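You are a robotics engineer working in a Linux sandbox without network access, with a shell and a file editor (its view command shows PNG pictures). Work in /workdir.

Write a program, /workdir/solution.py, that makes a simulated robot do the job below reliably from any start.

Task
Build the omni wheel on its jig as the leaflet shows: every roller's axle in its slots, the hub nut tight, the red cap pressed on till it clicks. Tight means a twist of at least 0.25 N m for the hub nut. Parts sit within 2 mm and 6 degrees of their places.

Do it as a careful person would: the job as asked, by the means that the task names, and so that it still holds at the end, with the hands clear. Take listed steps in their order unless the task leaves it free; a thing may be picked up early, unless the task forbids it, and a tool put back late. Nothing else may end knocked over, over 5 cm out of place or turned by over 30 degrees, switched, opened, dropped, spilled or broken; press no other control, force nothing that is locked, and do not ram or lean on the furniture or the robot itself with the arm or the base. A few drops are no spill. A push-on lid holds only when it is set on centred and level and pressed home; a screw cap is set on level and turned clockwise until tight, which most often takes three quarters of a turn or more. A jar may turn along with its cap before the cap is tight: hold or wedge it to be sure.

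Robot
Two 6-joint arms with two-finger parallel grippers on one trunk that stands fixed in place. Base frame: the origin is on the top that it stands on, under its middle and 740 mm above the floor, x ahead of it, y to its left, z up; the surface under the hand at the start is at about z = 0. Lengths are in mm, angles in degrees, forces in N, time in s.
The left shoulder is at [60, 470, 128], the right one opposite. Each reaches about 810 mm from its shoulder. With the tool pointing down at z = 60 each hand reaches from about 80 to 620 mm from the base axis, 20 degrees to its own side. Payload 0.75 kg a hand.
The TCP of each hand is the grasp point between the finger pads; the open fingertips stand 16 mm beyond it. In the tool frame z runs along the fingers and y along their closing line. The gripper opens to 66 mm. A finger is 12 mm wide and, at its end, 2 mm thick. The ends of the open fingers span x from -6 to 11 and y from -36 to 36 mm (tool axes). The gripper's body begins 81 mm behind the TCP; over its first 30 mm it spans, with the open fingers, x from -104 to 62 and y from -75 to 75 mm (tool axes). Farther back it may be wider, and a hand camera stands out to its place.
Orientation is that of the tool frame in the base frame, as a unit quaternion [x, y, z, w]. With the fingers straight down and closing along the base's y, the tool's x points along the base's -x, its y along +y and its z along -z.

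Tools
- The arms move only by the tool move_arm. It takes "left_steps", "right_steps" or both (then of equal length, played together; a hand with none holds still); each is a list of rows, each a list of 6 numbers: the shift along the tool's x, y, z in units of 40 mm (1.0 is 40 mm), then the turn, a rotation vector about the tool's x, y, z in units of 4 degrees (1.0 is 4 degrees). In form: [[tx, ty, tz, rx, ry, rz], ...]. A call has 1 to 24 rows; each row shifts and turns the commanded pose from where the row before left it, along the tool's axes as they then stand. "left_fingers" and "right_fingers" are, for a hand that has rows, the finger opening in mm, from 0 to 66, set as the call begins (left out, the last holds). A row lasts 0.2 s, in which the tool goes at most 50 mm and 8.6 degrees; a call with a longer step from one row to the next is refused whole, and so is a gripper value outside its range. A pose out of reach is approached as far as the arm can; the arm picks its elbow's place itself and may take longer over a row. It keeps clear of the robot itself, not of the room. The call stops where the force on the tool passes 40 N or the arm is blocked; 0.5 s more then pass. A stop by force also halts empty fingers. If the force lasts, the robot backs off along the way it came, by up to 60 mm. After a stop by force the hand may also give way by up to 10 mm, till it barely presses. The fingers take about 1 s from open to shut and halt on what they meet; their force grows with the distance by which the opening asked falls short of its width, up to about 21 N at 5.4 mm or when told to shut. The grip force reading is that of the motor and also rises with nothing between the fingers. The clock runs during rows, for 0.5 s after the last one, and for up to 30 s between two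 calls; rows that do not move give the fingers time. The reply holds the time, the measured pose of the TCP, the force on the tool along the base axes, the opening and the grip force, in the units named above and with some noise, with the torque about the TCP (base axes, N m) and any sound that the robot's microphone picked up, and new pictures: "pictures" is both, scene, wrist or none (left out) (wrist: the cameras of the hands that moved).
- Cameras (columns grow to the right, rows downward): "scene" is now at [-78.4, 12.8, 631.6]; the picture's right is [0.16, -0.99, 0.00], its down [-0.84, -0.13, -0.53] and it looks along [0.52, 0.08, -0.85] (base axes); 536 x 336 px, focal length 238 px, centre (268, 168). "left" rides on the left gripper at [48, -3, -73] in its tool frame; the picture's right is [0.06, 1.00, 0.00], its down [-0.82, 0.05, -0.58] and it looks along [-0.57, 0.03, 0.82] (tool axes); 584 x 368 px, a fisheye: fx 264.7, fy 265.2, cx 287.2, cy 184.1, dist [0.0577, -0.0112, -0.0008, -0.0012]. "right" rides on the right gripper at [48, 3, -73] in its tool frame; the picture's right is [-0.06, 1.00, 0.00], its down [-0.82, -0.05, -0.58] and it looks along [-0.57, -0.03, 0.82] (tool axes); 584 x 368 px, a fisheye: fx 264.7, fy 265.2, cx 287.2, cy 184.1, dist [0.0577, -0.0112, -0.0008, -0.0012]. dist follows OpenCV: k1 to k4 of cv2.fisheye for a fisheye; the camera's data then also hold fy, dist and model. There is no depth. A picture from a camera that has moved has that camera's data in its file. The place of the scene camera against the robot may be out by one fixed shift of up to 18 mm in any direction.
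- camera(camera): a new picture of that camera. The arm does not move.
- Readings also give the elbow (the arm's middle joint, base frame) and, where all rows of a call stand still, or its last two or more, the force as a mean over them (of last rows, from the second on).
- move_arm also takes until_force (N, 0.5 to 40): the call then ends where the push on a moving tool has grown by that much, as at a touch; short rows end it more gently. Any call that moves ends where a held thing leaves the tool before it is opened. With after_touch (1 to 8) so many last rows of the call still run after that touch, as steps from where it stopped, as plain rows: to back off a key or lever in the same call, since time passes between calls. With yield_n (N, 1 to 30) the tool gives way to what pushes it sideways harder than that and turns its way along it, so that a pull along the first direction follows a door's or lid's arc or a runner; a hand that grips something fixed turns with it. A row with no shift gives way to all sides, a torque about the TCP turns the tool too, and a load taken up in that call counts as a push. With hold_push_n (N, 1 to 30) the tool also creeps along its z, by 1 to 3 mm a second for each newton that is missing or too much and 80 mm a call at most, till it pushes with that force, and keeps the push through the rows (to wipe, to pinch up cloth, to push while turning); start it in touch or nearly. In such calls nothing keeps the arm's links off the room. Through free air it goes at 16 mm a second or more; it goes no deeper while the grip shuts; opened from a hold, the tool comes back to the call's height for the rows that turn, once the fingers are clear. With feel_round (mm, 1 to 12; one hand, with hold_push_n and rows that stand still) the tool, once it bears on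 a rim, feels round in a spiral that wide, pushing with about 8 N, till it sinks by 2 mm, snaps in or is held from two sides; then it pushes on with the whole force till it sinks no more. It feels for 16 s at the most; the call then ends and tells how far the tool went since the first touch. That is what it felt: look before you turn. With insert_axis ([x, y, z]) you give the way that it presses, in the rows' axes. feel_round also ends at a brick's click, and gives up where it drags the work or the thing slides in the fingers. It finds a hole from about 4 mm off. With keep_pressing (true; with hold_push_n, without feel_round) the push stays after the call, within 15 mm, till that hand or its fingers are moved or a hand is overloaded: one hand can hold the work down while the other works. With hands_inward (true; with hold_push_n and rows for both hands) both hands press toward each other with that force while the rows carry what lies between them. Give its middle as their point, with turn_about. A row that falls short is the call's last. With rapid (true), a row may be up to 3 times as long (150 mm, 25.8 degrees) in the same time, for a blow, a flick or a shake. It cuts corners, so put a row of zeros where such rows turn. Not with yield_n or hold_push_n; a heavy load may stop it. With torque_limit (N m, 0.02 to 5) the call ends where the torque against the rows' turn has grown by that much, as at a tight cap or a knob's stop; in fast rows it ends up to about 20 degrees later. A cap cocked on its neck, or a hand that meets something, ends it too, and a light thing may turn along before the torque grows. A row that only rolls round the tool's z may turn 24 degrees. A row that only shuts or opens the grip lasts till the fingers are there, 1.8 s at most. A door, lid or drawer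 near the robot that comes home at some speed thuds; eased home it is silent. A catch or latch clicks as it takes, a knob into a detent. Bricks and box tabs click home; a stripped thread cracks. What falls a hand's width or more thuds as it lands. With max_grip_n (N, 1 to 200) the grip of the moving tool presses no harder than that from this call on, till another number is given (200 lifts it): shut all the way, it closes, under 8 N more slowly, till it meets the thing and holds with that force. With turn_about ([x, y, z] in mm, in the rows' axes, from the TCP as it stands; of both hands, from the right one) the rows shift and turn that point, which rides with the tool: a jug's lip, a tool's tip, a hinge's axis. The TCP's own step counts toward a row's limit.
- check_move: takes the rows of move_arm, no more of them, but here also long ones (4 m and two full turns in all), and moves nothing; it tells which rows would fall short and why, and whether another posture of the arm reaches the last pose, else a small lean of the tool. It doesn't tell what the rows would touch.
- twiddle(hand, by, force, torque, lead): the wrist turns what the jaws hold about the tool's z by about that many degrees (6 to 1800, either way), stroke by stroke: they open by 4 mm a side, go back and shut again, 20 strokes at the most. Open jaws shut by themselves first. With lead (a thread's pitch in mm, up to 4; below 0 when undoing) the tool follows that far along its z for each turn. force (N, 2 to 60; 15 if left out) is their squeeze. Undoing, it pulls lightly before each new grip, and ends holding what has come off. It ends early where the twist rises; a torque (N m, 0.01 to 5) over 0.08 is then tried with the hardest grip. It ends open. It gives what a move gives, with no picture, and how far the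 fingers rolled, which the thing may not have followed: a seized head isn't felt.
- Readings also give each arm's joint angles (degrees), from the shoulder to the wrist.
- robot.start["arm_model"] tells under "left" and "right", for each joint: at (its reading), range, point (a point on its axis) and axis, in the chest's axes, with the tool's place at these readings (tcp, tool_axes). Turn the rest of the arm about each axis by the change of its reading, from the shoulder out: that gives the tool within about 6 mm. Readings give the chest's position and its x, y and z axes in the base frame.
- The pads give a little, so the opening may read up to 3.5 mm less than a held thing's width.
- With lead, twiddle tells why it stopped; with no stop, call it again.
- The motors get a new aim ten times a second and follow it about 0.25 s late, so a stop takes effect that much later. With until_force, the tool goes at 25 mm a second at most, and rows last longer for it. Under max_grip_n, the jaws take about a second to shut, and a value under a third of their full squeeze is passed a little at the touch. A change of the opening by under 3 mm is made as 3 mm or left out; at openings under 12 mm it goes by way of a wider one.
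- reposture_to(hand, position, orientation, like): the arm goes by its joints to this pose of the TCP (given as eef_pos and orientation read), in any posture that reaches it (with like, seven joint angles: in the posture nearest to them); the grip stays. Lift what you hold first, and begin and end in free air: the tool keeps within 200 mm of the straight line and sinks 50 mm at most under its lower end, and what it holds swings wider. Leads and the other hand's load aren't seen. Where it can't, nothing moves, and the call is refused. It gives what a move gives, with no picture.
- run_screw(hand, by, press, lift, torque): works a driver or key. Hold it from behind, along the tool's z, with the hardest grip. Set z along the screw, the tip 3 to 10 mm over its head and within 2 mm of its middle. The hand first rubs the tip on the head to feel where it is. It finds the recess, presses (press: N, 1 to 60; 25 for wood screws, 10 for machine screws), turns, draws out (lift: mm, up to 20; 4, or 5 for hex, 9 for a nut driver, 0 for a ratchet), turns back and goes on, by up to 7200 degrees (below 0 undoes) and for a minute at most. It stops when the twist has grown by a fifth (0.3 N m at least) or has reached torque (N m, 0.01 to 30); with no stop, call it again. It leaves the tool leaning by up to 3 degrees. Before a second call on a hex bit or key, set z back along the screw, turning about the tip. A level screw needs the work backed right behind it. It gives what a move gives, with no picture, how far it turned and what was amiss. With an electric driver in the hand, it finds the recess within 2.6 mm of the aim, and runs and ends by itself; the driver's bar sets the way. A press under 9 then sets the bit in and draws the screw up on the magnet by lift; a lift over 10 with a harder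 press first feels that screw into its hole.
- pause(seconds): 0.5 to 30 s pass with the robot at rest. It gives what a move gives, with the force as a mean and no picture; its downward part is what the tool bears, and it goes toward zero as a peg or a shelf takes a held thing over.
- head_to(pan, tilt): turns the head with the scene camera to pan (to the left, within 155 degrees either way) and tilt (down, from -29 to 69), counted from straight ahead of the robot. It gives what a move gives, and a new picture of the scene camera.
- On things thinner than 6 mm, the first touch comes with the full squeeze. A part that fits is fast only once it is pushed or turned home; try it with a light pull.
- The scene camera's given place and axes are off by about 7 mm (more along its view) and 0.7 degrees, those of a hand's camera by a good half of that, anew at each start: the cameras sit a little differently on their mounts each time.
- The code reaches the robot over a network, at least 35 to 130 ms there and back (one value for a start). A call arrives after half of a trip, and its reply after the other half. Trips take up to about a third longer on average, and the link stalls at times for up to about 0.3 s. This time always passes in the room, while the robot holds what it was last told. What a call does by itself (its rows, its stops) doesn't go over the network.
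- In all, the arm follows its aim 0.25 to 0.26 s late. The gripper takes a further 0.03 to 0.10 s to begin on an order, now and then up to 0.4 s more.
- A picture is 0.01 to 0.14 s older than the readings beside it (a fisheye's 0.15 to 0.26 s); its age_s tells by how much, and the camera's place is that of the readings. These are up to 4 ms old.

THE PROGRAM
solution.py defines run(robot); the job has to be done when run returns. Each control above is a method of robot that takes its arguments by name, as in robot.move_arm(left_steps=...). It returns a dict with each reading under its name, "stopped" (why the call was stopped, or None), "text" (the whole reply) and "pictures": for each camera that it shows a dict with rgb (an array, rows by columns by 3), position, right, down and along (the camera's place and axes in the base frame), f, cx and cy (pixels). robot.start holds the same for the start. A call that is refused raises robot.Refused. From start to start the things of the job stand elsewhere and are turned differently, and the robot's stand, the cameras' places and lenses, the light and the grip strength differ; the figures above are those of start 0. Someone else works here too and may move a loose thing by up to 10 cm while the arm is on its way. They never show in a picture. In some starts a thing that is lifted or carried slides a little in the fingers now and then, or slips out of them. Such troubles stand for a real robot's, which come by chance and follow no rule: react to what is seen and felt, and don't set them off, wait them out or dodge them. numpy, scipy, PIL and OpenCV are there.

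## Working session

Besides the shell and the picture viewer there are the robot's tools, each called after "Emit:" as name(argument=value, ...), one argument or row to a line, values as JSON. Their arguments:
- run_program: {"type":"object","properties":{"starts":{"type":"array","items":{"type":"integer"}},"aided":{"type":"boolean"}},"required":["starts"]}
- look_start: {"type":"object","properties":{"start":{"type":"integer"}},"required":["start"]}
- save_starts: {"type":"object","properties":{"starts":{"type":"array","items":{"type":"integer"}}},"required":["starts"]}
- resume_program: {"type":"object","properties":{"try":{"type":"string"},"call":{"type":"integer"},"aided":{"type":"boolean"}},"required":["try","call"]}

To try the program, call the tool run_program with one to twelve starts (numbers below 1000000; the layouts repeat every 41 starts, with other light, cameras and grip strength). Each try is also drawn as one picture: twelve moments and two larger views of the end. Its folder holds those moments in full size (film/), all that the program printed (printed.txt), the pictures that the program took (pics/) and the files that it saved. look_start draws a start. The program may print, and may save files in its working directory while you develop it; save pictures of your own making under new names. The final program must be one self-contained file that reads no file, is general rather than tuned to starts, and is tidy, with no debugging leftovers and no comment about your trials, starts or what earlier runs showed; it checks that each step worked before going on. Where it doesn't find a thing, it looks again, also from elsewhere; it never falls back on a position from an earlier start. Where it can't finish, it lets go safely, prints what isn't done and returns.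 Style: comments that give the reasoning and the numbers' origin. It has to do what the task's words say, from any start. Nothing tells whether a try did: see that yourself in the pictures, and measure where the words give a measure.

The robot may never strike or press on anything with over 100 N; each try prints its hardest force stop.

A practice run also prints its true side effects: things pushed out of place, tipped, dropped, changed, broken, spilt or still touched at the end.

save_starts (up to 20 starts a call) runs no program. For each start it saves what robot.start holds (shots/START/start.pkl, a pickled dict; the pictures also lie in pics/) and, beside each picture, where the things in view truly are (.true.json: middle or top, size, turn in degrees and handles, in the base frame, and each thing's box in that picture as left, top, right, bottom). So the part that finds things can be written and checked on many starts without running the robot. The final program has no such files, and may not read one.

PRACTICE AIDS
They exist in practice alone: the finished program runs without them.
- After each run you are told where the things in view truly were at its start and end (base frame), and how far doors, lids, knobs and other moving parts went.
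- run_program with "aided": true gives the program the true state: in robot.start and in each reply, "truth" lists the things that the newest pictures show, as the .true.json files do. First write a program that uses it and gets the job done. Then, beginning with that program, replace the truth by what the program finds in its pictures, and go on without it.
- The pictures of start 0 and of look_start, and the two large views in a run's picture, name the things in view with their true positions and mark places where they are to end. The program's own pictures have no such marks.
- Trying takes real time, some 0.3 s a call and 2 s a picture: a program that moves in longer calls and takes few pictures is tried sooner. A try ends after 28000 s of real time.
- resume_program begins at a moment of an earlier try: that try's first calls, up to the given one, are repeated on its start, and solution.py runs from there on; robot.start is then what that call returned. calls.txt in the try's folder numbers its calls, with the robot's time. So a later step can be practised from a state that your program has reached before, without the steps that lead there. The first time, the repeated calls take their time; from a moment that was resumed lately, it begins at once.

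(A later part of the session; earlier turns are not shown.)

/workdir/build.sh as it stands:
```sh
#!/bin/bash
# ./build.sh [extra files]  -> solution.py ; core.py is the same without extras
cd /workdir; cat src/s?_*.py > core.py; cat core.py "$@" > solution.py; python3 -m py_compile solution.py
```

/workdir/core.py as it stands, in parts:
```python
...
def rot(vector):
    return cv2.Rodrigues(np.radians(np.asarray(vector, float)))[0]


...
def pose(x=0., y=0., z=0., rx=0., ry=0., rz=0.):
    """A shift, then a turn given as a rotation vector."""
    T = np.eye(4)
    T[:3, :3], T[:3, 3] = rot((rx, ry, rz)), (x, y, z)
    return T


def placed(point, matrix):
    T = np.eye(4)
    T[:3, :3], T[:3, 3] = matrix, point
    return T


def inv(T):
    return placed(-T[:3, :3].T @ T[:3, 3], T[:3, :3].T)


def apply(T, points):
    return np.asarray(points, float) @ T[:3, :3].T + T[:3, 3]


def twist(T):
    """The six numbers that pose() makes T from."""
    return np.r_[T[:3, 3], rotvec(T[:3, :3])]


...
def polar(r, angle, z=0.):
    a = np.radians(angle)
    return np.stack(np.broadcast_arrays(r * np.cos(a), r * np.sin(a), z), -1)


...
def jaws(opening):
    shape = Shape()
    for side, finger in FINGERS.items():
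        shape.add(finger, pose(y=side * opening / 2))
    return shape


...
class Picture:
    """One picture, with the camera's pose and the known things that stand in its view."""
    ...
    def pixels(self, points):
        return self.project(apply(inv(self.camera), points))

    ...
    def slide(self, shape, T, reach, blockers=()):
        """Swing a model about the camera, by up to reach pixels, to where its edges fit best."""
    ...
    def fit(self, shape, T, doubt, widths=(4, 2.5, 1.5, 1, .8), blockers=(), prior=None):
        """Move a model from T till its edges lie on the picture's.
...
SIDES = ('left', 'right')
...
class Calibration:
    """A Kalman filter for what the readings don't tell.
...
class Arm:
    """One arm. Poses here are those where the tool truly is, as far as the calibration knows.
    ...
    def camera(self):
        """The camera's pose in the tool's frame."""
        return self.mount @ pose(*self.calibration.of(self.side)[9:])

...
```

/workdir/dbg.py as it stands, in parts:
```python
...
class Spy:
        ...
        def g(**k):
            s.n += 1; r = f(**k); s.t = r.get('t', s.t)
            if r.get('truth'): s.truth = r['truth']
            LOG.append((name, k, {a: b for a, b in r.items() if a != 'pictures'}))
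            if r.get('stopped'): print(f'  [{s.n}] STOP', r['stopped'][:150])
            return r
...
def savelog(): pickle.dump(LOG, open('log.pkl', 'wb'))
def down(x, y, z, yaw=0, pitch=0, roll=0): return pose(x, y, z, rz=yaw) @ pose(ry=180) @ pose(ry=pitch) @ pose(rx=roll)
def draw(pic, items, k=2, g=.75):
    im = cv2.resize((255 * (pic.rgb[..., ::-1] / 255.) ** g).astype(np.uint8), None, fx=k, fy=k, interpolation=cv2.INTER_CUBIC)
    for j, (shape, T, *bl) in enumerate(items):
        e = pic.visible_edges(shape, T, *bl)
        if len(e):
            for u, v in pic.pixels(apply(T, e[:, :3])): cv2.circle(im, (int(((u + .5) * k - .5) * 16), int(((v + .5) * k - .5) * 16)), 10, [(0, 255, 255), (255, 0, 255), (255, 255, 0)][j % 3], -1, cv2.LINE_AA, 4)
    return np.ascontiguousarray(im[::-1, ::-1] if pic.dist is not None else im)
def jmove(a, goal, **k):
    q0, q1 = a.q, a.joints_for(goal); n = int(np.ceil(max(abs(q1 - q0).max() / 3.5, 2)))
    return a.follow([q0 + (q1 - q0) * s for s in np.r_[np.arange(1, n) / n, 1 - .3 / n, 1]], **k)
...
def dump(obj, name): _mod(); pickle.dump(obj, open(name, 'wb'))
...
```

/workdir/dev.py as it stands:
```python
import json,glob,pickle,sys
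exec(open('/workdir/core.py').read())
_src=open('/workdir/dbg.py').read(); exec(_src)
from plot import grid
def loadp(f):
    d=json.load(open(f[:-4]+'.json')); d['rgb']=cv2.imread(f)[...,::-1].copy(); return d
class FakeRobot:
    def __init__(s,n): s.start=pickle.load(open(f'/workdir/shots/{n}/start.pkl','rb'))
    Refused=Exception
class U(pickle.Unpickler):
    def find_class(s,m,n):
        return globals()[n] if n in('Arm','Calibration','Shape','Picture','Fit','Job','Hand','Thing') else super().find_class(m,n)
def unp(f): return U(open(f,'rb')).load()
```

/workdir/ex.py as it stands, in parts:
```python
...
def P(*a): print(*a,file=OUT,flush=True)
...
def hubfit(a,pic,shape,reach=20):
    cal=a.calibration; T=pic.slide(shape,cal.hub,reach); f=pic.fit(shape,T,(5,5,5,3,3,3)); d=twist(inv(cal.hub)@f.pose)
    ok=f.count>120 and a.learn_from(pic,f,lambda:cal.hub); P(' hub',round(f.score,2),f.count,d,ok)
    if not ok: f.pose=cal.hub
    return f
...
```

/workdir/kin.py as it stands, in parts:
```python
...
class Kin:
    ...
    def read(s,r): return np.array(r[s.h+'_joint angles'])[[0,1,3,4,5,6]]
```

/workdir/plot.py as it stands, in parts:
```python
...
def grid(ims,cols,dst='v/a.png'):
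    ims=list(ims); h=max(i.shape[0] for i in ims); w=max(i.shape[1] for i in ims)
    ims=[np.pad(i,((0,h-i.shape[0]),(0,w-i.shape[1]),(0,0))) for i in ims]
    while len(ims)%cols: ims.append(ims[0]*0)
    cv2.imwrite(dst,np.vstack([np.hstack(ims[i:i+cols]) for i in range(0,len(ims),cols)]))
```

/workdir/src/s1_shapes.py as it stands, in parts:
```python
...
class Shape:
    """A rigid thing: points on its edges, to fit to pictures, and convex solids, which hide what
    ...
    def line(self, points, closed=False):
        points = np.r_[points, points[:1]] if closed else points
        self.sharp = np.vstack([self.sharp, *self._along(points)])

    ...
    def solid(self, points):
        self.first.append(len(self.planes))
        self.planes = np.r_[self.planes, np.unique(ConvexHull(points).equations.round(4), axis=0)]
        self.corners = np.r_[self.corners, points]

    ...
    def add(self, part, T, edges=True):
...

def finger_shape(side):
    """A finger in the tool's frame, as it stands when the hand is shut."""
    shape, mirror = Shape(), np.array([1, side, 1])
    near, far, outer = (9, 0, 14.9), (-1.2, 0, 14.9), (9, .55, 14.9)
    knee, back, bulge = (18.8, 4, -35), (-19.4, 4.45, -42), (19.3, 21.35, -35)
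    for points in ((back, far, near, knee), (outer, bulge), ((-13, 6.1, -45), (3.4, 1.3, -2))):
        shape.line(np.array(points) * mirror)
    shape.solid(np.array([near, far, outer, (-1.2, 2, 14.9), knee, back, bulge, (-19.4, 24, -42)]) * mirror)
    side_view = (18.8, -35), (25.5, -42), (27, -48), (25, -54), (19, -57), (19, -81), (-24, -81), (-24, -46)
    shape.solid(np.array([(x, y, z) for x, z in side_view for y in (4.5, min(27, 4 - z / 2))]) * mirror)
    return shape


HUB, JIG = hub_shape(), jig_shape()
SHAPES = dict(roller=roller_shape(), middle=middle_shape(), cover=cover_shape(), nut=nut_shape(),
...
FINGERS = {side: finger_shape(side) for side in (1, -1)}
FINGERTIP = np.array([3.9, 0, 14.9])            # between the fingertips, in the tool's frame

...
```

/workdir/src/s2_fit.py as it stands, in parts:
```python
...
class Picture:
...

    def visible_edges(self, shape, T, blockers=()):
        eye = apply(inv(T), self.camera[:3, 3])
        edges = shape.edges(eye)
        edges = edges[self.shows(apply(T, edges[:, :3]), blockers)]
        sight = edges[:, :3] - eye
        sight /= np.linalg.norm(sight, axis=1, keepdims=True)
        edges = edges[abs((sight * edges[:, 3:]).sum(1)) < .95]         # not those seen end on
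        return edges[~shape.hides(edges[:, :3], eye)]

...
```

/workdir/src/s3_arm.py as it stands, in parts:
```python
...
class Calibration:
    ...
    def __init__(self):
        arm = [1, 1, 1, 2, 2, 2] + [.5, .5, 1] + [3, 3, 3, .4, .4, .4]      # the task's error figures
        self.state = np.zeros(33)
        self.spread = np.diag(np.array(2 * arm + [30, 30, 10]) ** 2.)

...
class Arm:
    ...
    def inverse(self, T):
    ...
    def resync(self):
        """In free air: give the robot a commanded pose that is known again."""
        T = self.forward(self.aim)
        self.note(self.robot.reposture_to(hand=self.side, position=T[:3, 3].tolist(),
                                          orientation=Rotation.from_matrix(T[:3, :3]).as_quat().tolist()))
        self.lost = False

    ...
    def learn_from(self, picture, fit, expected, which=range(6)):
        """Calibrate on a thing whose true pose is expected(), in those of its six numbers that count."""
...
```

View /workdir/v/a.png

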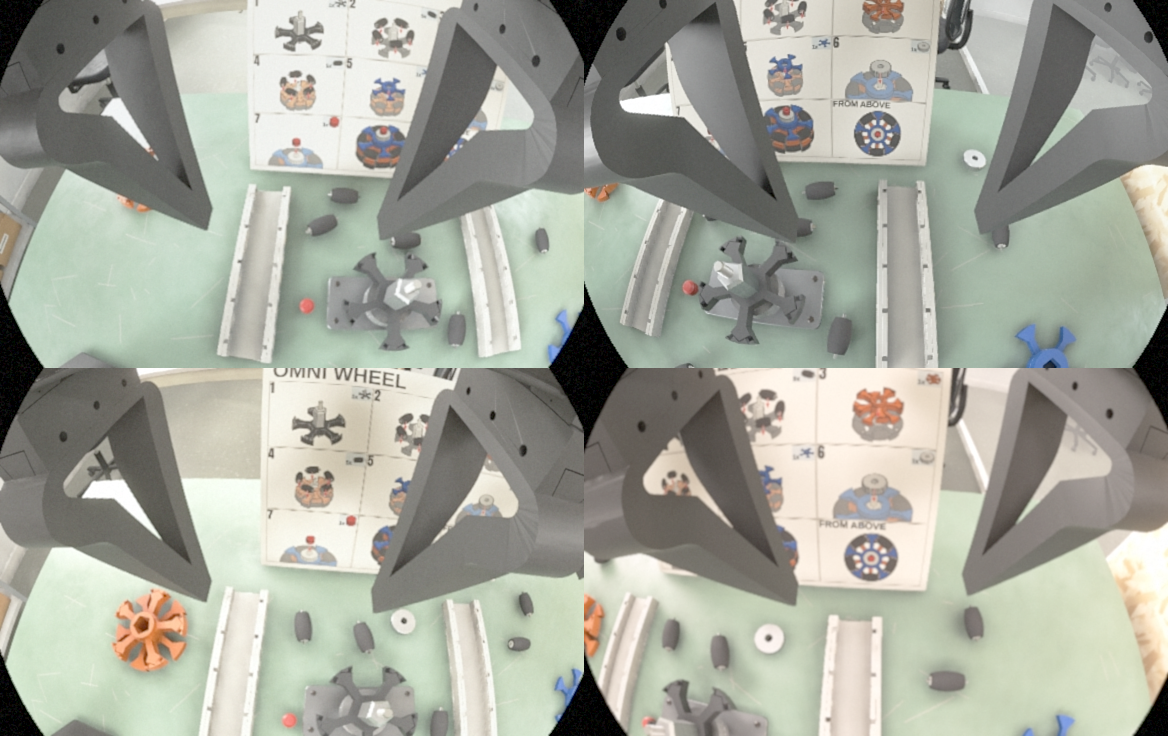

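```bash
cd /workdir && cat > t.py <<'EOF'
exec(open('dev.py').read())
cal=Calibration(); ims=[]
for n in (0,1):
  for s in SIDES:
    r=FakeRobot(n); a=Arm(r,s,cal); d=r.start['pictures'][s]
    pic=Picture(d); S=jaws(a.opening); T=pic.slide(S,a.tool,16); f=pic.fit(S,T,(3,3,3,1,1,1))
    print(n,s,twist(inv(a.tool)@f.pose), pic.pixels(apply(f.pose,[(9,33,14.9),(9,-33,14.9)])).ravel(), d['position'], d['f'], d['rgb'].shape)
    ims.append(draw(pic,[(S,f.pose)],2,.6)[:520,200:960])
grid(ims,2)
EOF
rm -f v/a.png; python3 t.py
```

```text
0 left [-0.83  1.27  3.85 -0.23 -0.26 -0.24] [376.27 136.36 204.09 126.86] [241.  203.5 349.3] 264.7 (368, 584, 3)
0 right [ 3.81 -3.68 -2.55  0.05  0.52  0.69] [371.48 123.32 187.22 132.07] [240.9 -25.8 322.2] 264.7 (368, 584, 3)
1 left [ 3.01 -1.25 -1.53 -0.36 -0.14 -0.86] [377.33 132.59 193.9  124.9 ] [251.  187.5 362. ] 264.7 (368, 584, 3)
1 right [-1.42  0.36  3.47  0.07  0.   -0.29] [371.22 128.7  200.35 138.95] [295.9 -83.2 322.7] 264.7 (368, 584, 3)
```

View /workdir/v/a.png

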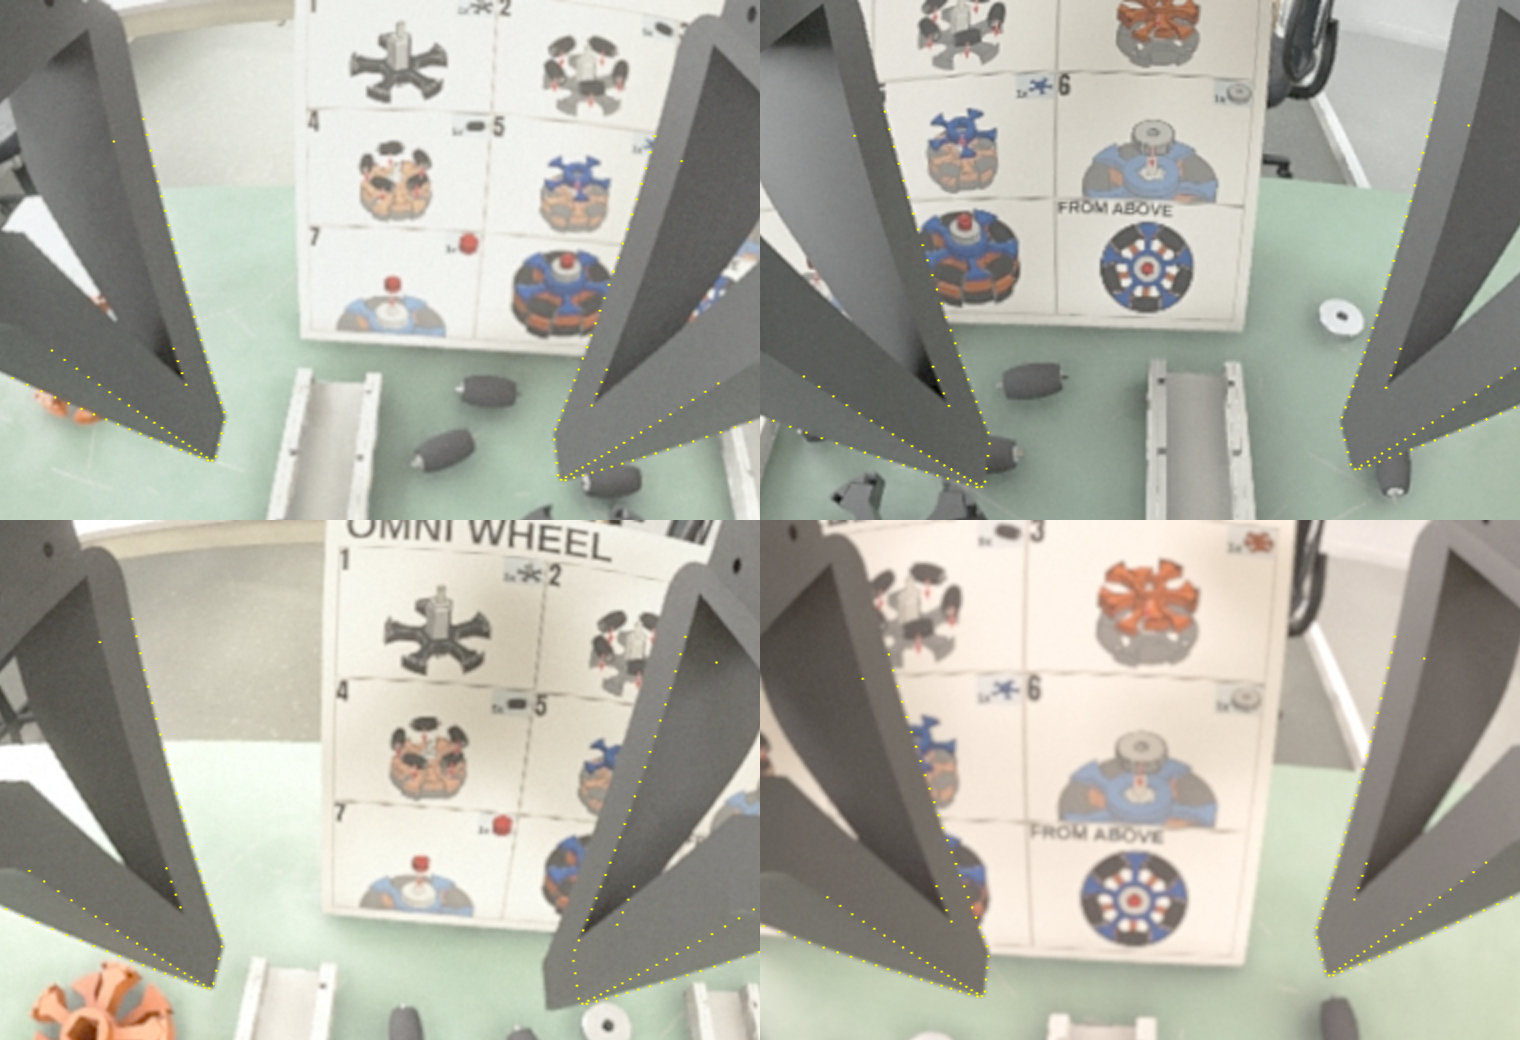

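```bash
cd /workdir && cat > t.py <<'EOF'
exec(open('dev.py').read())
cal=Calibration(); rows=[]; ims=[]
for n in range(0,60):
  for s in SIDES:
    r=FakeRobot(n); a=Arm(r,s,cal); d=r.start['pictures'][s]
    pic=Picture(d); S=jaws(a.opening); fs=[]
    for dz in (-8,-4,0,4,8):
        T=pose(*(dz*pic.camera[:3,2]))@a.tool; fs.append(pic.fit(S,pic.slide(S,T,20),(4,4,4,.7,.7,.7),prior=a.tool))
    f=max(fs,key=lambda f:f.score); c=twist(inv(a.mount)@inv(inv(a.tool)@f.pose)@a.mount)
    oth=[g.score for g in fs if np.linalg.norm(g.pose[:3,3]-f.pose[:3,3])>1.5]
    rows.append([n,s=='right',f.score,max(oth+[0]),5-len(oth),*c]); ims.append((f.score-max(oth+[0]),f.score,cv2.resize(draw(pic,[(S,f.pose)],2,.6)[150:550,280:880],None,fx=.66,fy=.66,interpolation=cv2.INTER_AREA)))
rows=np.array(rows,float); print(rows[np.argsort(rows[:,2]-rows[:,3])[:8]]); print(rows[np.argsort(rows[:,2])[:4]]); print(rows.std(0)); print(rows.mean(0))
grid([i[2] for i in sorted(ims,key=lambda i:i[0])[:8]]+[i[2] for i in sorted(ims,key=lambda i:i[1])[:4]],4)
EOF
rm -f v/a.png; python3 t.py
```

```text
[[  1.     0.     0.82   0.76   2.    -2.09   4.87  -6.59   0.28  -0.05  -0.43]
 [  7.     1.     0.77   0.7    1.     2.48   8.39  -3.84  -0.18   0.5   -0.29]
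 [ 28.     0.     0.83   0.75   1.     0.53   4.1  -11.73  -0.09   0.24  -0.47]
 [ 18.     1.     0.89   0.82   3.     3.09   0.25  -2.73  -0.04  -0.1   -0.04]
 [ 39.     0.     0.83   0.74   3.    -0.47   1.81  -0.6   -0.29  -0.    -0.24]
 [ 21.     1.     0.85   0.75   4.     3.39   1.25   0.91  -0.1    0.06   0.37]
 [ 26.     0.     0.85   0.75   4.    -2.29   0.61  -2.19   0.09  -0.33  -0.25]
 [ 39.     1.     0.82   0.72   2.     1.4    6.46  -5.23  -0.17  -0.07  -0.09]]
[[25.    0.    0.75  0.59  3.    0.7  -1.18  3.68 -0.13  0.26  0.26]
 [ 5.    0.    0.75  0.59  3.    0.77  0.47 -4.86 -0.54  0.2   0.41]
 [ 7.    1.    0.77  0.7   1.    2.48  8.39 -3.84 -0.18  0.5  -0.29]
 [44.    0.    0.78  0.59  3.    0.11 -2.41 -4.38  0.13  0.01  0.11]]
[17.32  0.5   0.04  0.11  0.85  2.42  2.66  4.24  0.22  0.2   0.24]
[29.5   0.5   0.87  0.65  3.11 -0.05  0.89 -1.85 -0.03  0.07  0.02]
```

View /workdir/v/a.png

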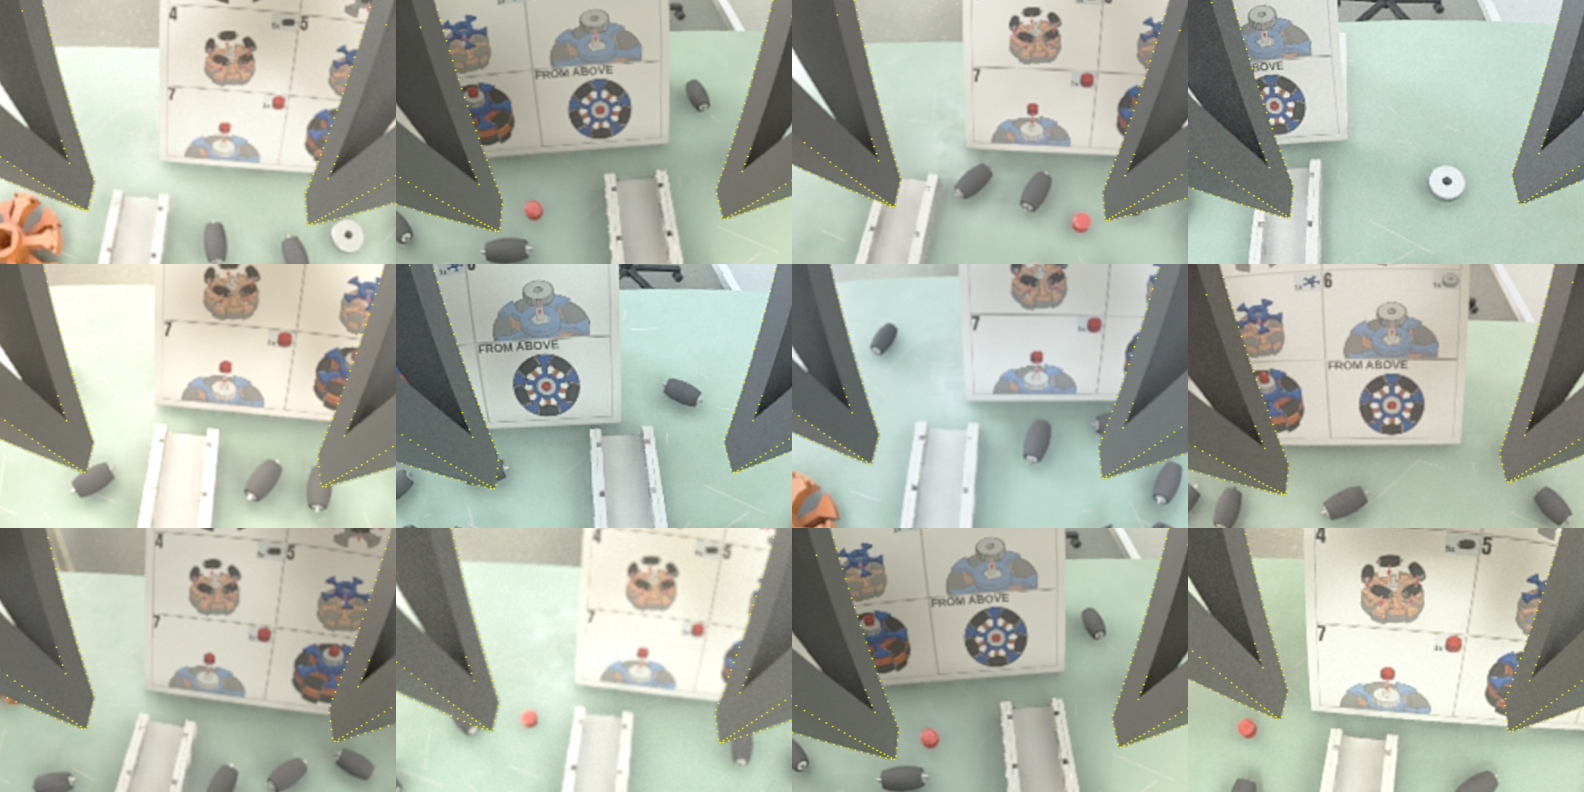

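```bash
cd /workdir && python3 - <<'EOF'
s=open('src/s1_shapes.py').read()
a=s.index('def finger_shape'); b=s.index('HUB, JIG = ')
s=s[:a]+'''def finger_shape(side):
    """A finger in the tool's frame, as it stands when the hand is shut."""
    shape, mirror = Shape(), np.array([1, side, 1])
    near, far, outer = (8.7, 0, 16), (-1.5, 0, 16), (8.7, .55, 16)
    knee, back, bulge = (18.5, 4, -33.9), (-19.7, 4.45, -40.9), (19, 21.35, -33.9)
    for points in ((back, far, near, knee), (outer, bulge), ((-13.3, 6.1, -43.9), (3.1, 1.3, -.9))):
        shape.line(np.array(points) * mirror)
    shape.solid(np.array([near, far, outer, (-1.5, 2, 16), knee, back, bulge, (-19.7, 24, -40.9)]) * mirror)
    side_view = (18.5, -34), (25, -41), (27, -47), (25, -53), (19, -56), (19, -81), (-24, -81), (-24, -45)
    shape.solid(np.array([(x, y, z) for x, z in side_view for y in (4.5, min(27, 4.5 - z / 2))]) * mirror)
    return shape


'''+s[b:].replace('3.9, 0, 14.9]) ','3.6, 0, 16])   ')
open('src/s1_shapes.py','w').write(s)
s=open('src/s2_fit.py').read()
s=s.replace('''    def visible_edges(''','''    def colours(self, points):
        return cv2.remap(self.rgb, self.pixels(points)[None].astype(np.float32), None, cv2.INTER_LINEAR)[0] + 1.

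    def visible_edges(''')
open('src/s2_fit.py','w').write(s)
s=open('src/s3_arm.py').read()
s=s.replace("[3, 3, 3, .4, .4, .4]      #","[3, 3, 4, .3, .3, .3]      #")
s+='''
    def find_fingers(self):
        """Calibrate the camera's place on its mount, from the open fingers over the table."""
        picture, shape, tool = self.look(), jaws(self.opening), self.tool
        picture.blockers.clear()
        fits = [picture.fit(shape, picture.slide(shape, pose(*depth * picture.camera[:3, 2]) @ tool, 20),
                            (4, 4, 4, .7, .7, .7), prior=tool) for depth in range(-9, 10, 3)]

        def merit(fit):
            """A finger's hollow has edges too, but only the true ones have the bright table beside them."""
            beside = [(x, m * (self.opening / 2 - 2), 16) for x in (0, 4, 8) for m in (1, -1)]
            return fit.score + picture.colours(apply(fit.pose, beside)).mean(1).min() / 500

        best = max(fits, key=merit)
        return best.score > .6 and self.learn_from(picture, best, lambda: self.tool)
'''
open('src/s3_arm.py','w').write(s)
EOF
cat > e13.py <<'EOF'
def run(robot):
  try:
    robot=Spy(robot); cal=Calibration(); A={s:Arm(robot,s,cal) for s in SIDES}; views=[]
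    truth={t['name']:t for t in robot.truth}
    for s,m in(('left',1),('right',-1)): jmove(A[s],down(280,m*480,260,0)); A[s].resync()
    scene=robot.camera(camera='scene'); truths=[robot.start['truth'],scene['truth']]; scene=scene['pictures']['scene']
    hub={t['name']:t for t in truths[0]+truths[1]}['hub plate']; cal.state[30:]=hub['centre'][0]+2,hub['centre'][1],180
    wheel=Shape().add(HUB,pose()).add(JIG,pose(),False)
    def look(a):
        r=robot.camera(camera=a.side); views.append((a.side,a.q.copy(),a.opening,r['pictures'][a.side])); truths.append(r['truth'])
        pic=Picture(r['pictures'][a.side],a.tool@a.camera); pic.blockers.append((jaws(a.opening),a.tool,1.2)); return pic
    for s,m in(('left',1),('right',-1)):
        a=A[s]; P(a.find_fingers())
        H=cal.hub[:3,3]; w=a.inverse(cal.hub@pose(z=150,ry=180))[0]; far=max(0,np.hypot(*(H-a.shoulder)[:2])-480)*.2
        for k,(yaw,pitch,roll,z) in enumerate([(0,0,0,190),(80,8,10,170),(-80,12,-8,165),(0,25,0,160)]):
            g=down(H[0],H[1],z,w+yaw,pitch,roll)@pose(x=15); g=placed(g[:3,3],rot(polar(-far,w+90))@g[:3,:3]); jmove(a,g); hubfit(a,look(a),wheel,reach=60 if k<2 else 30)
        for x,pitch in((190,22),(190,3),(270,0),(370,-4),(380,-24)):
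            jmove(a,down(x,m*260,275,0,pitch)); look(a)
        jmove(a,down(280,m*480,260,0))
    dump((A,scene,views,truths),'views.pkl')
  finally: savelog()
EOF
./build.sh dbg.py ex.py e13.py
```

```text
(no output)
```

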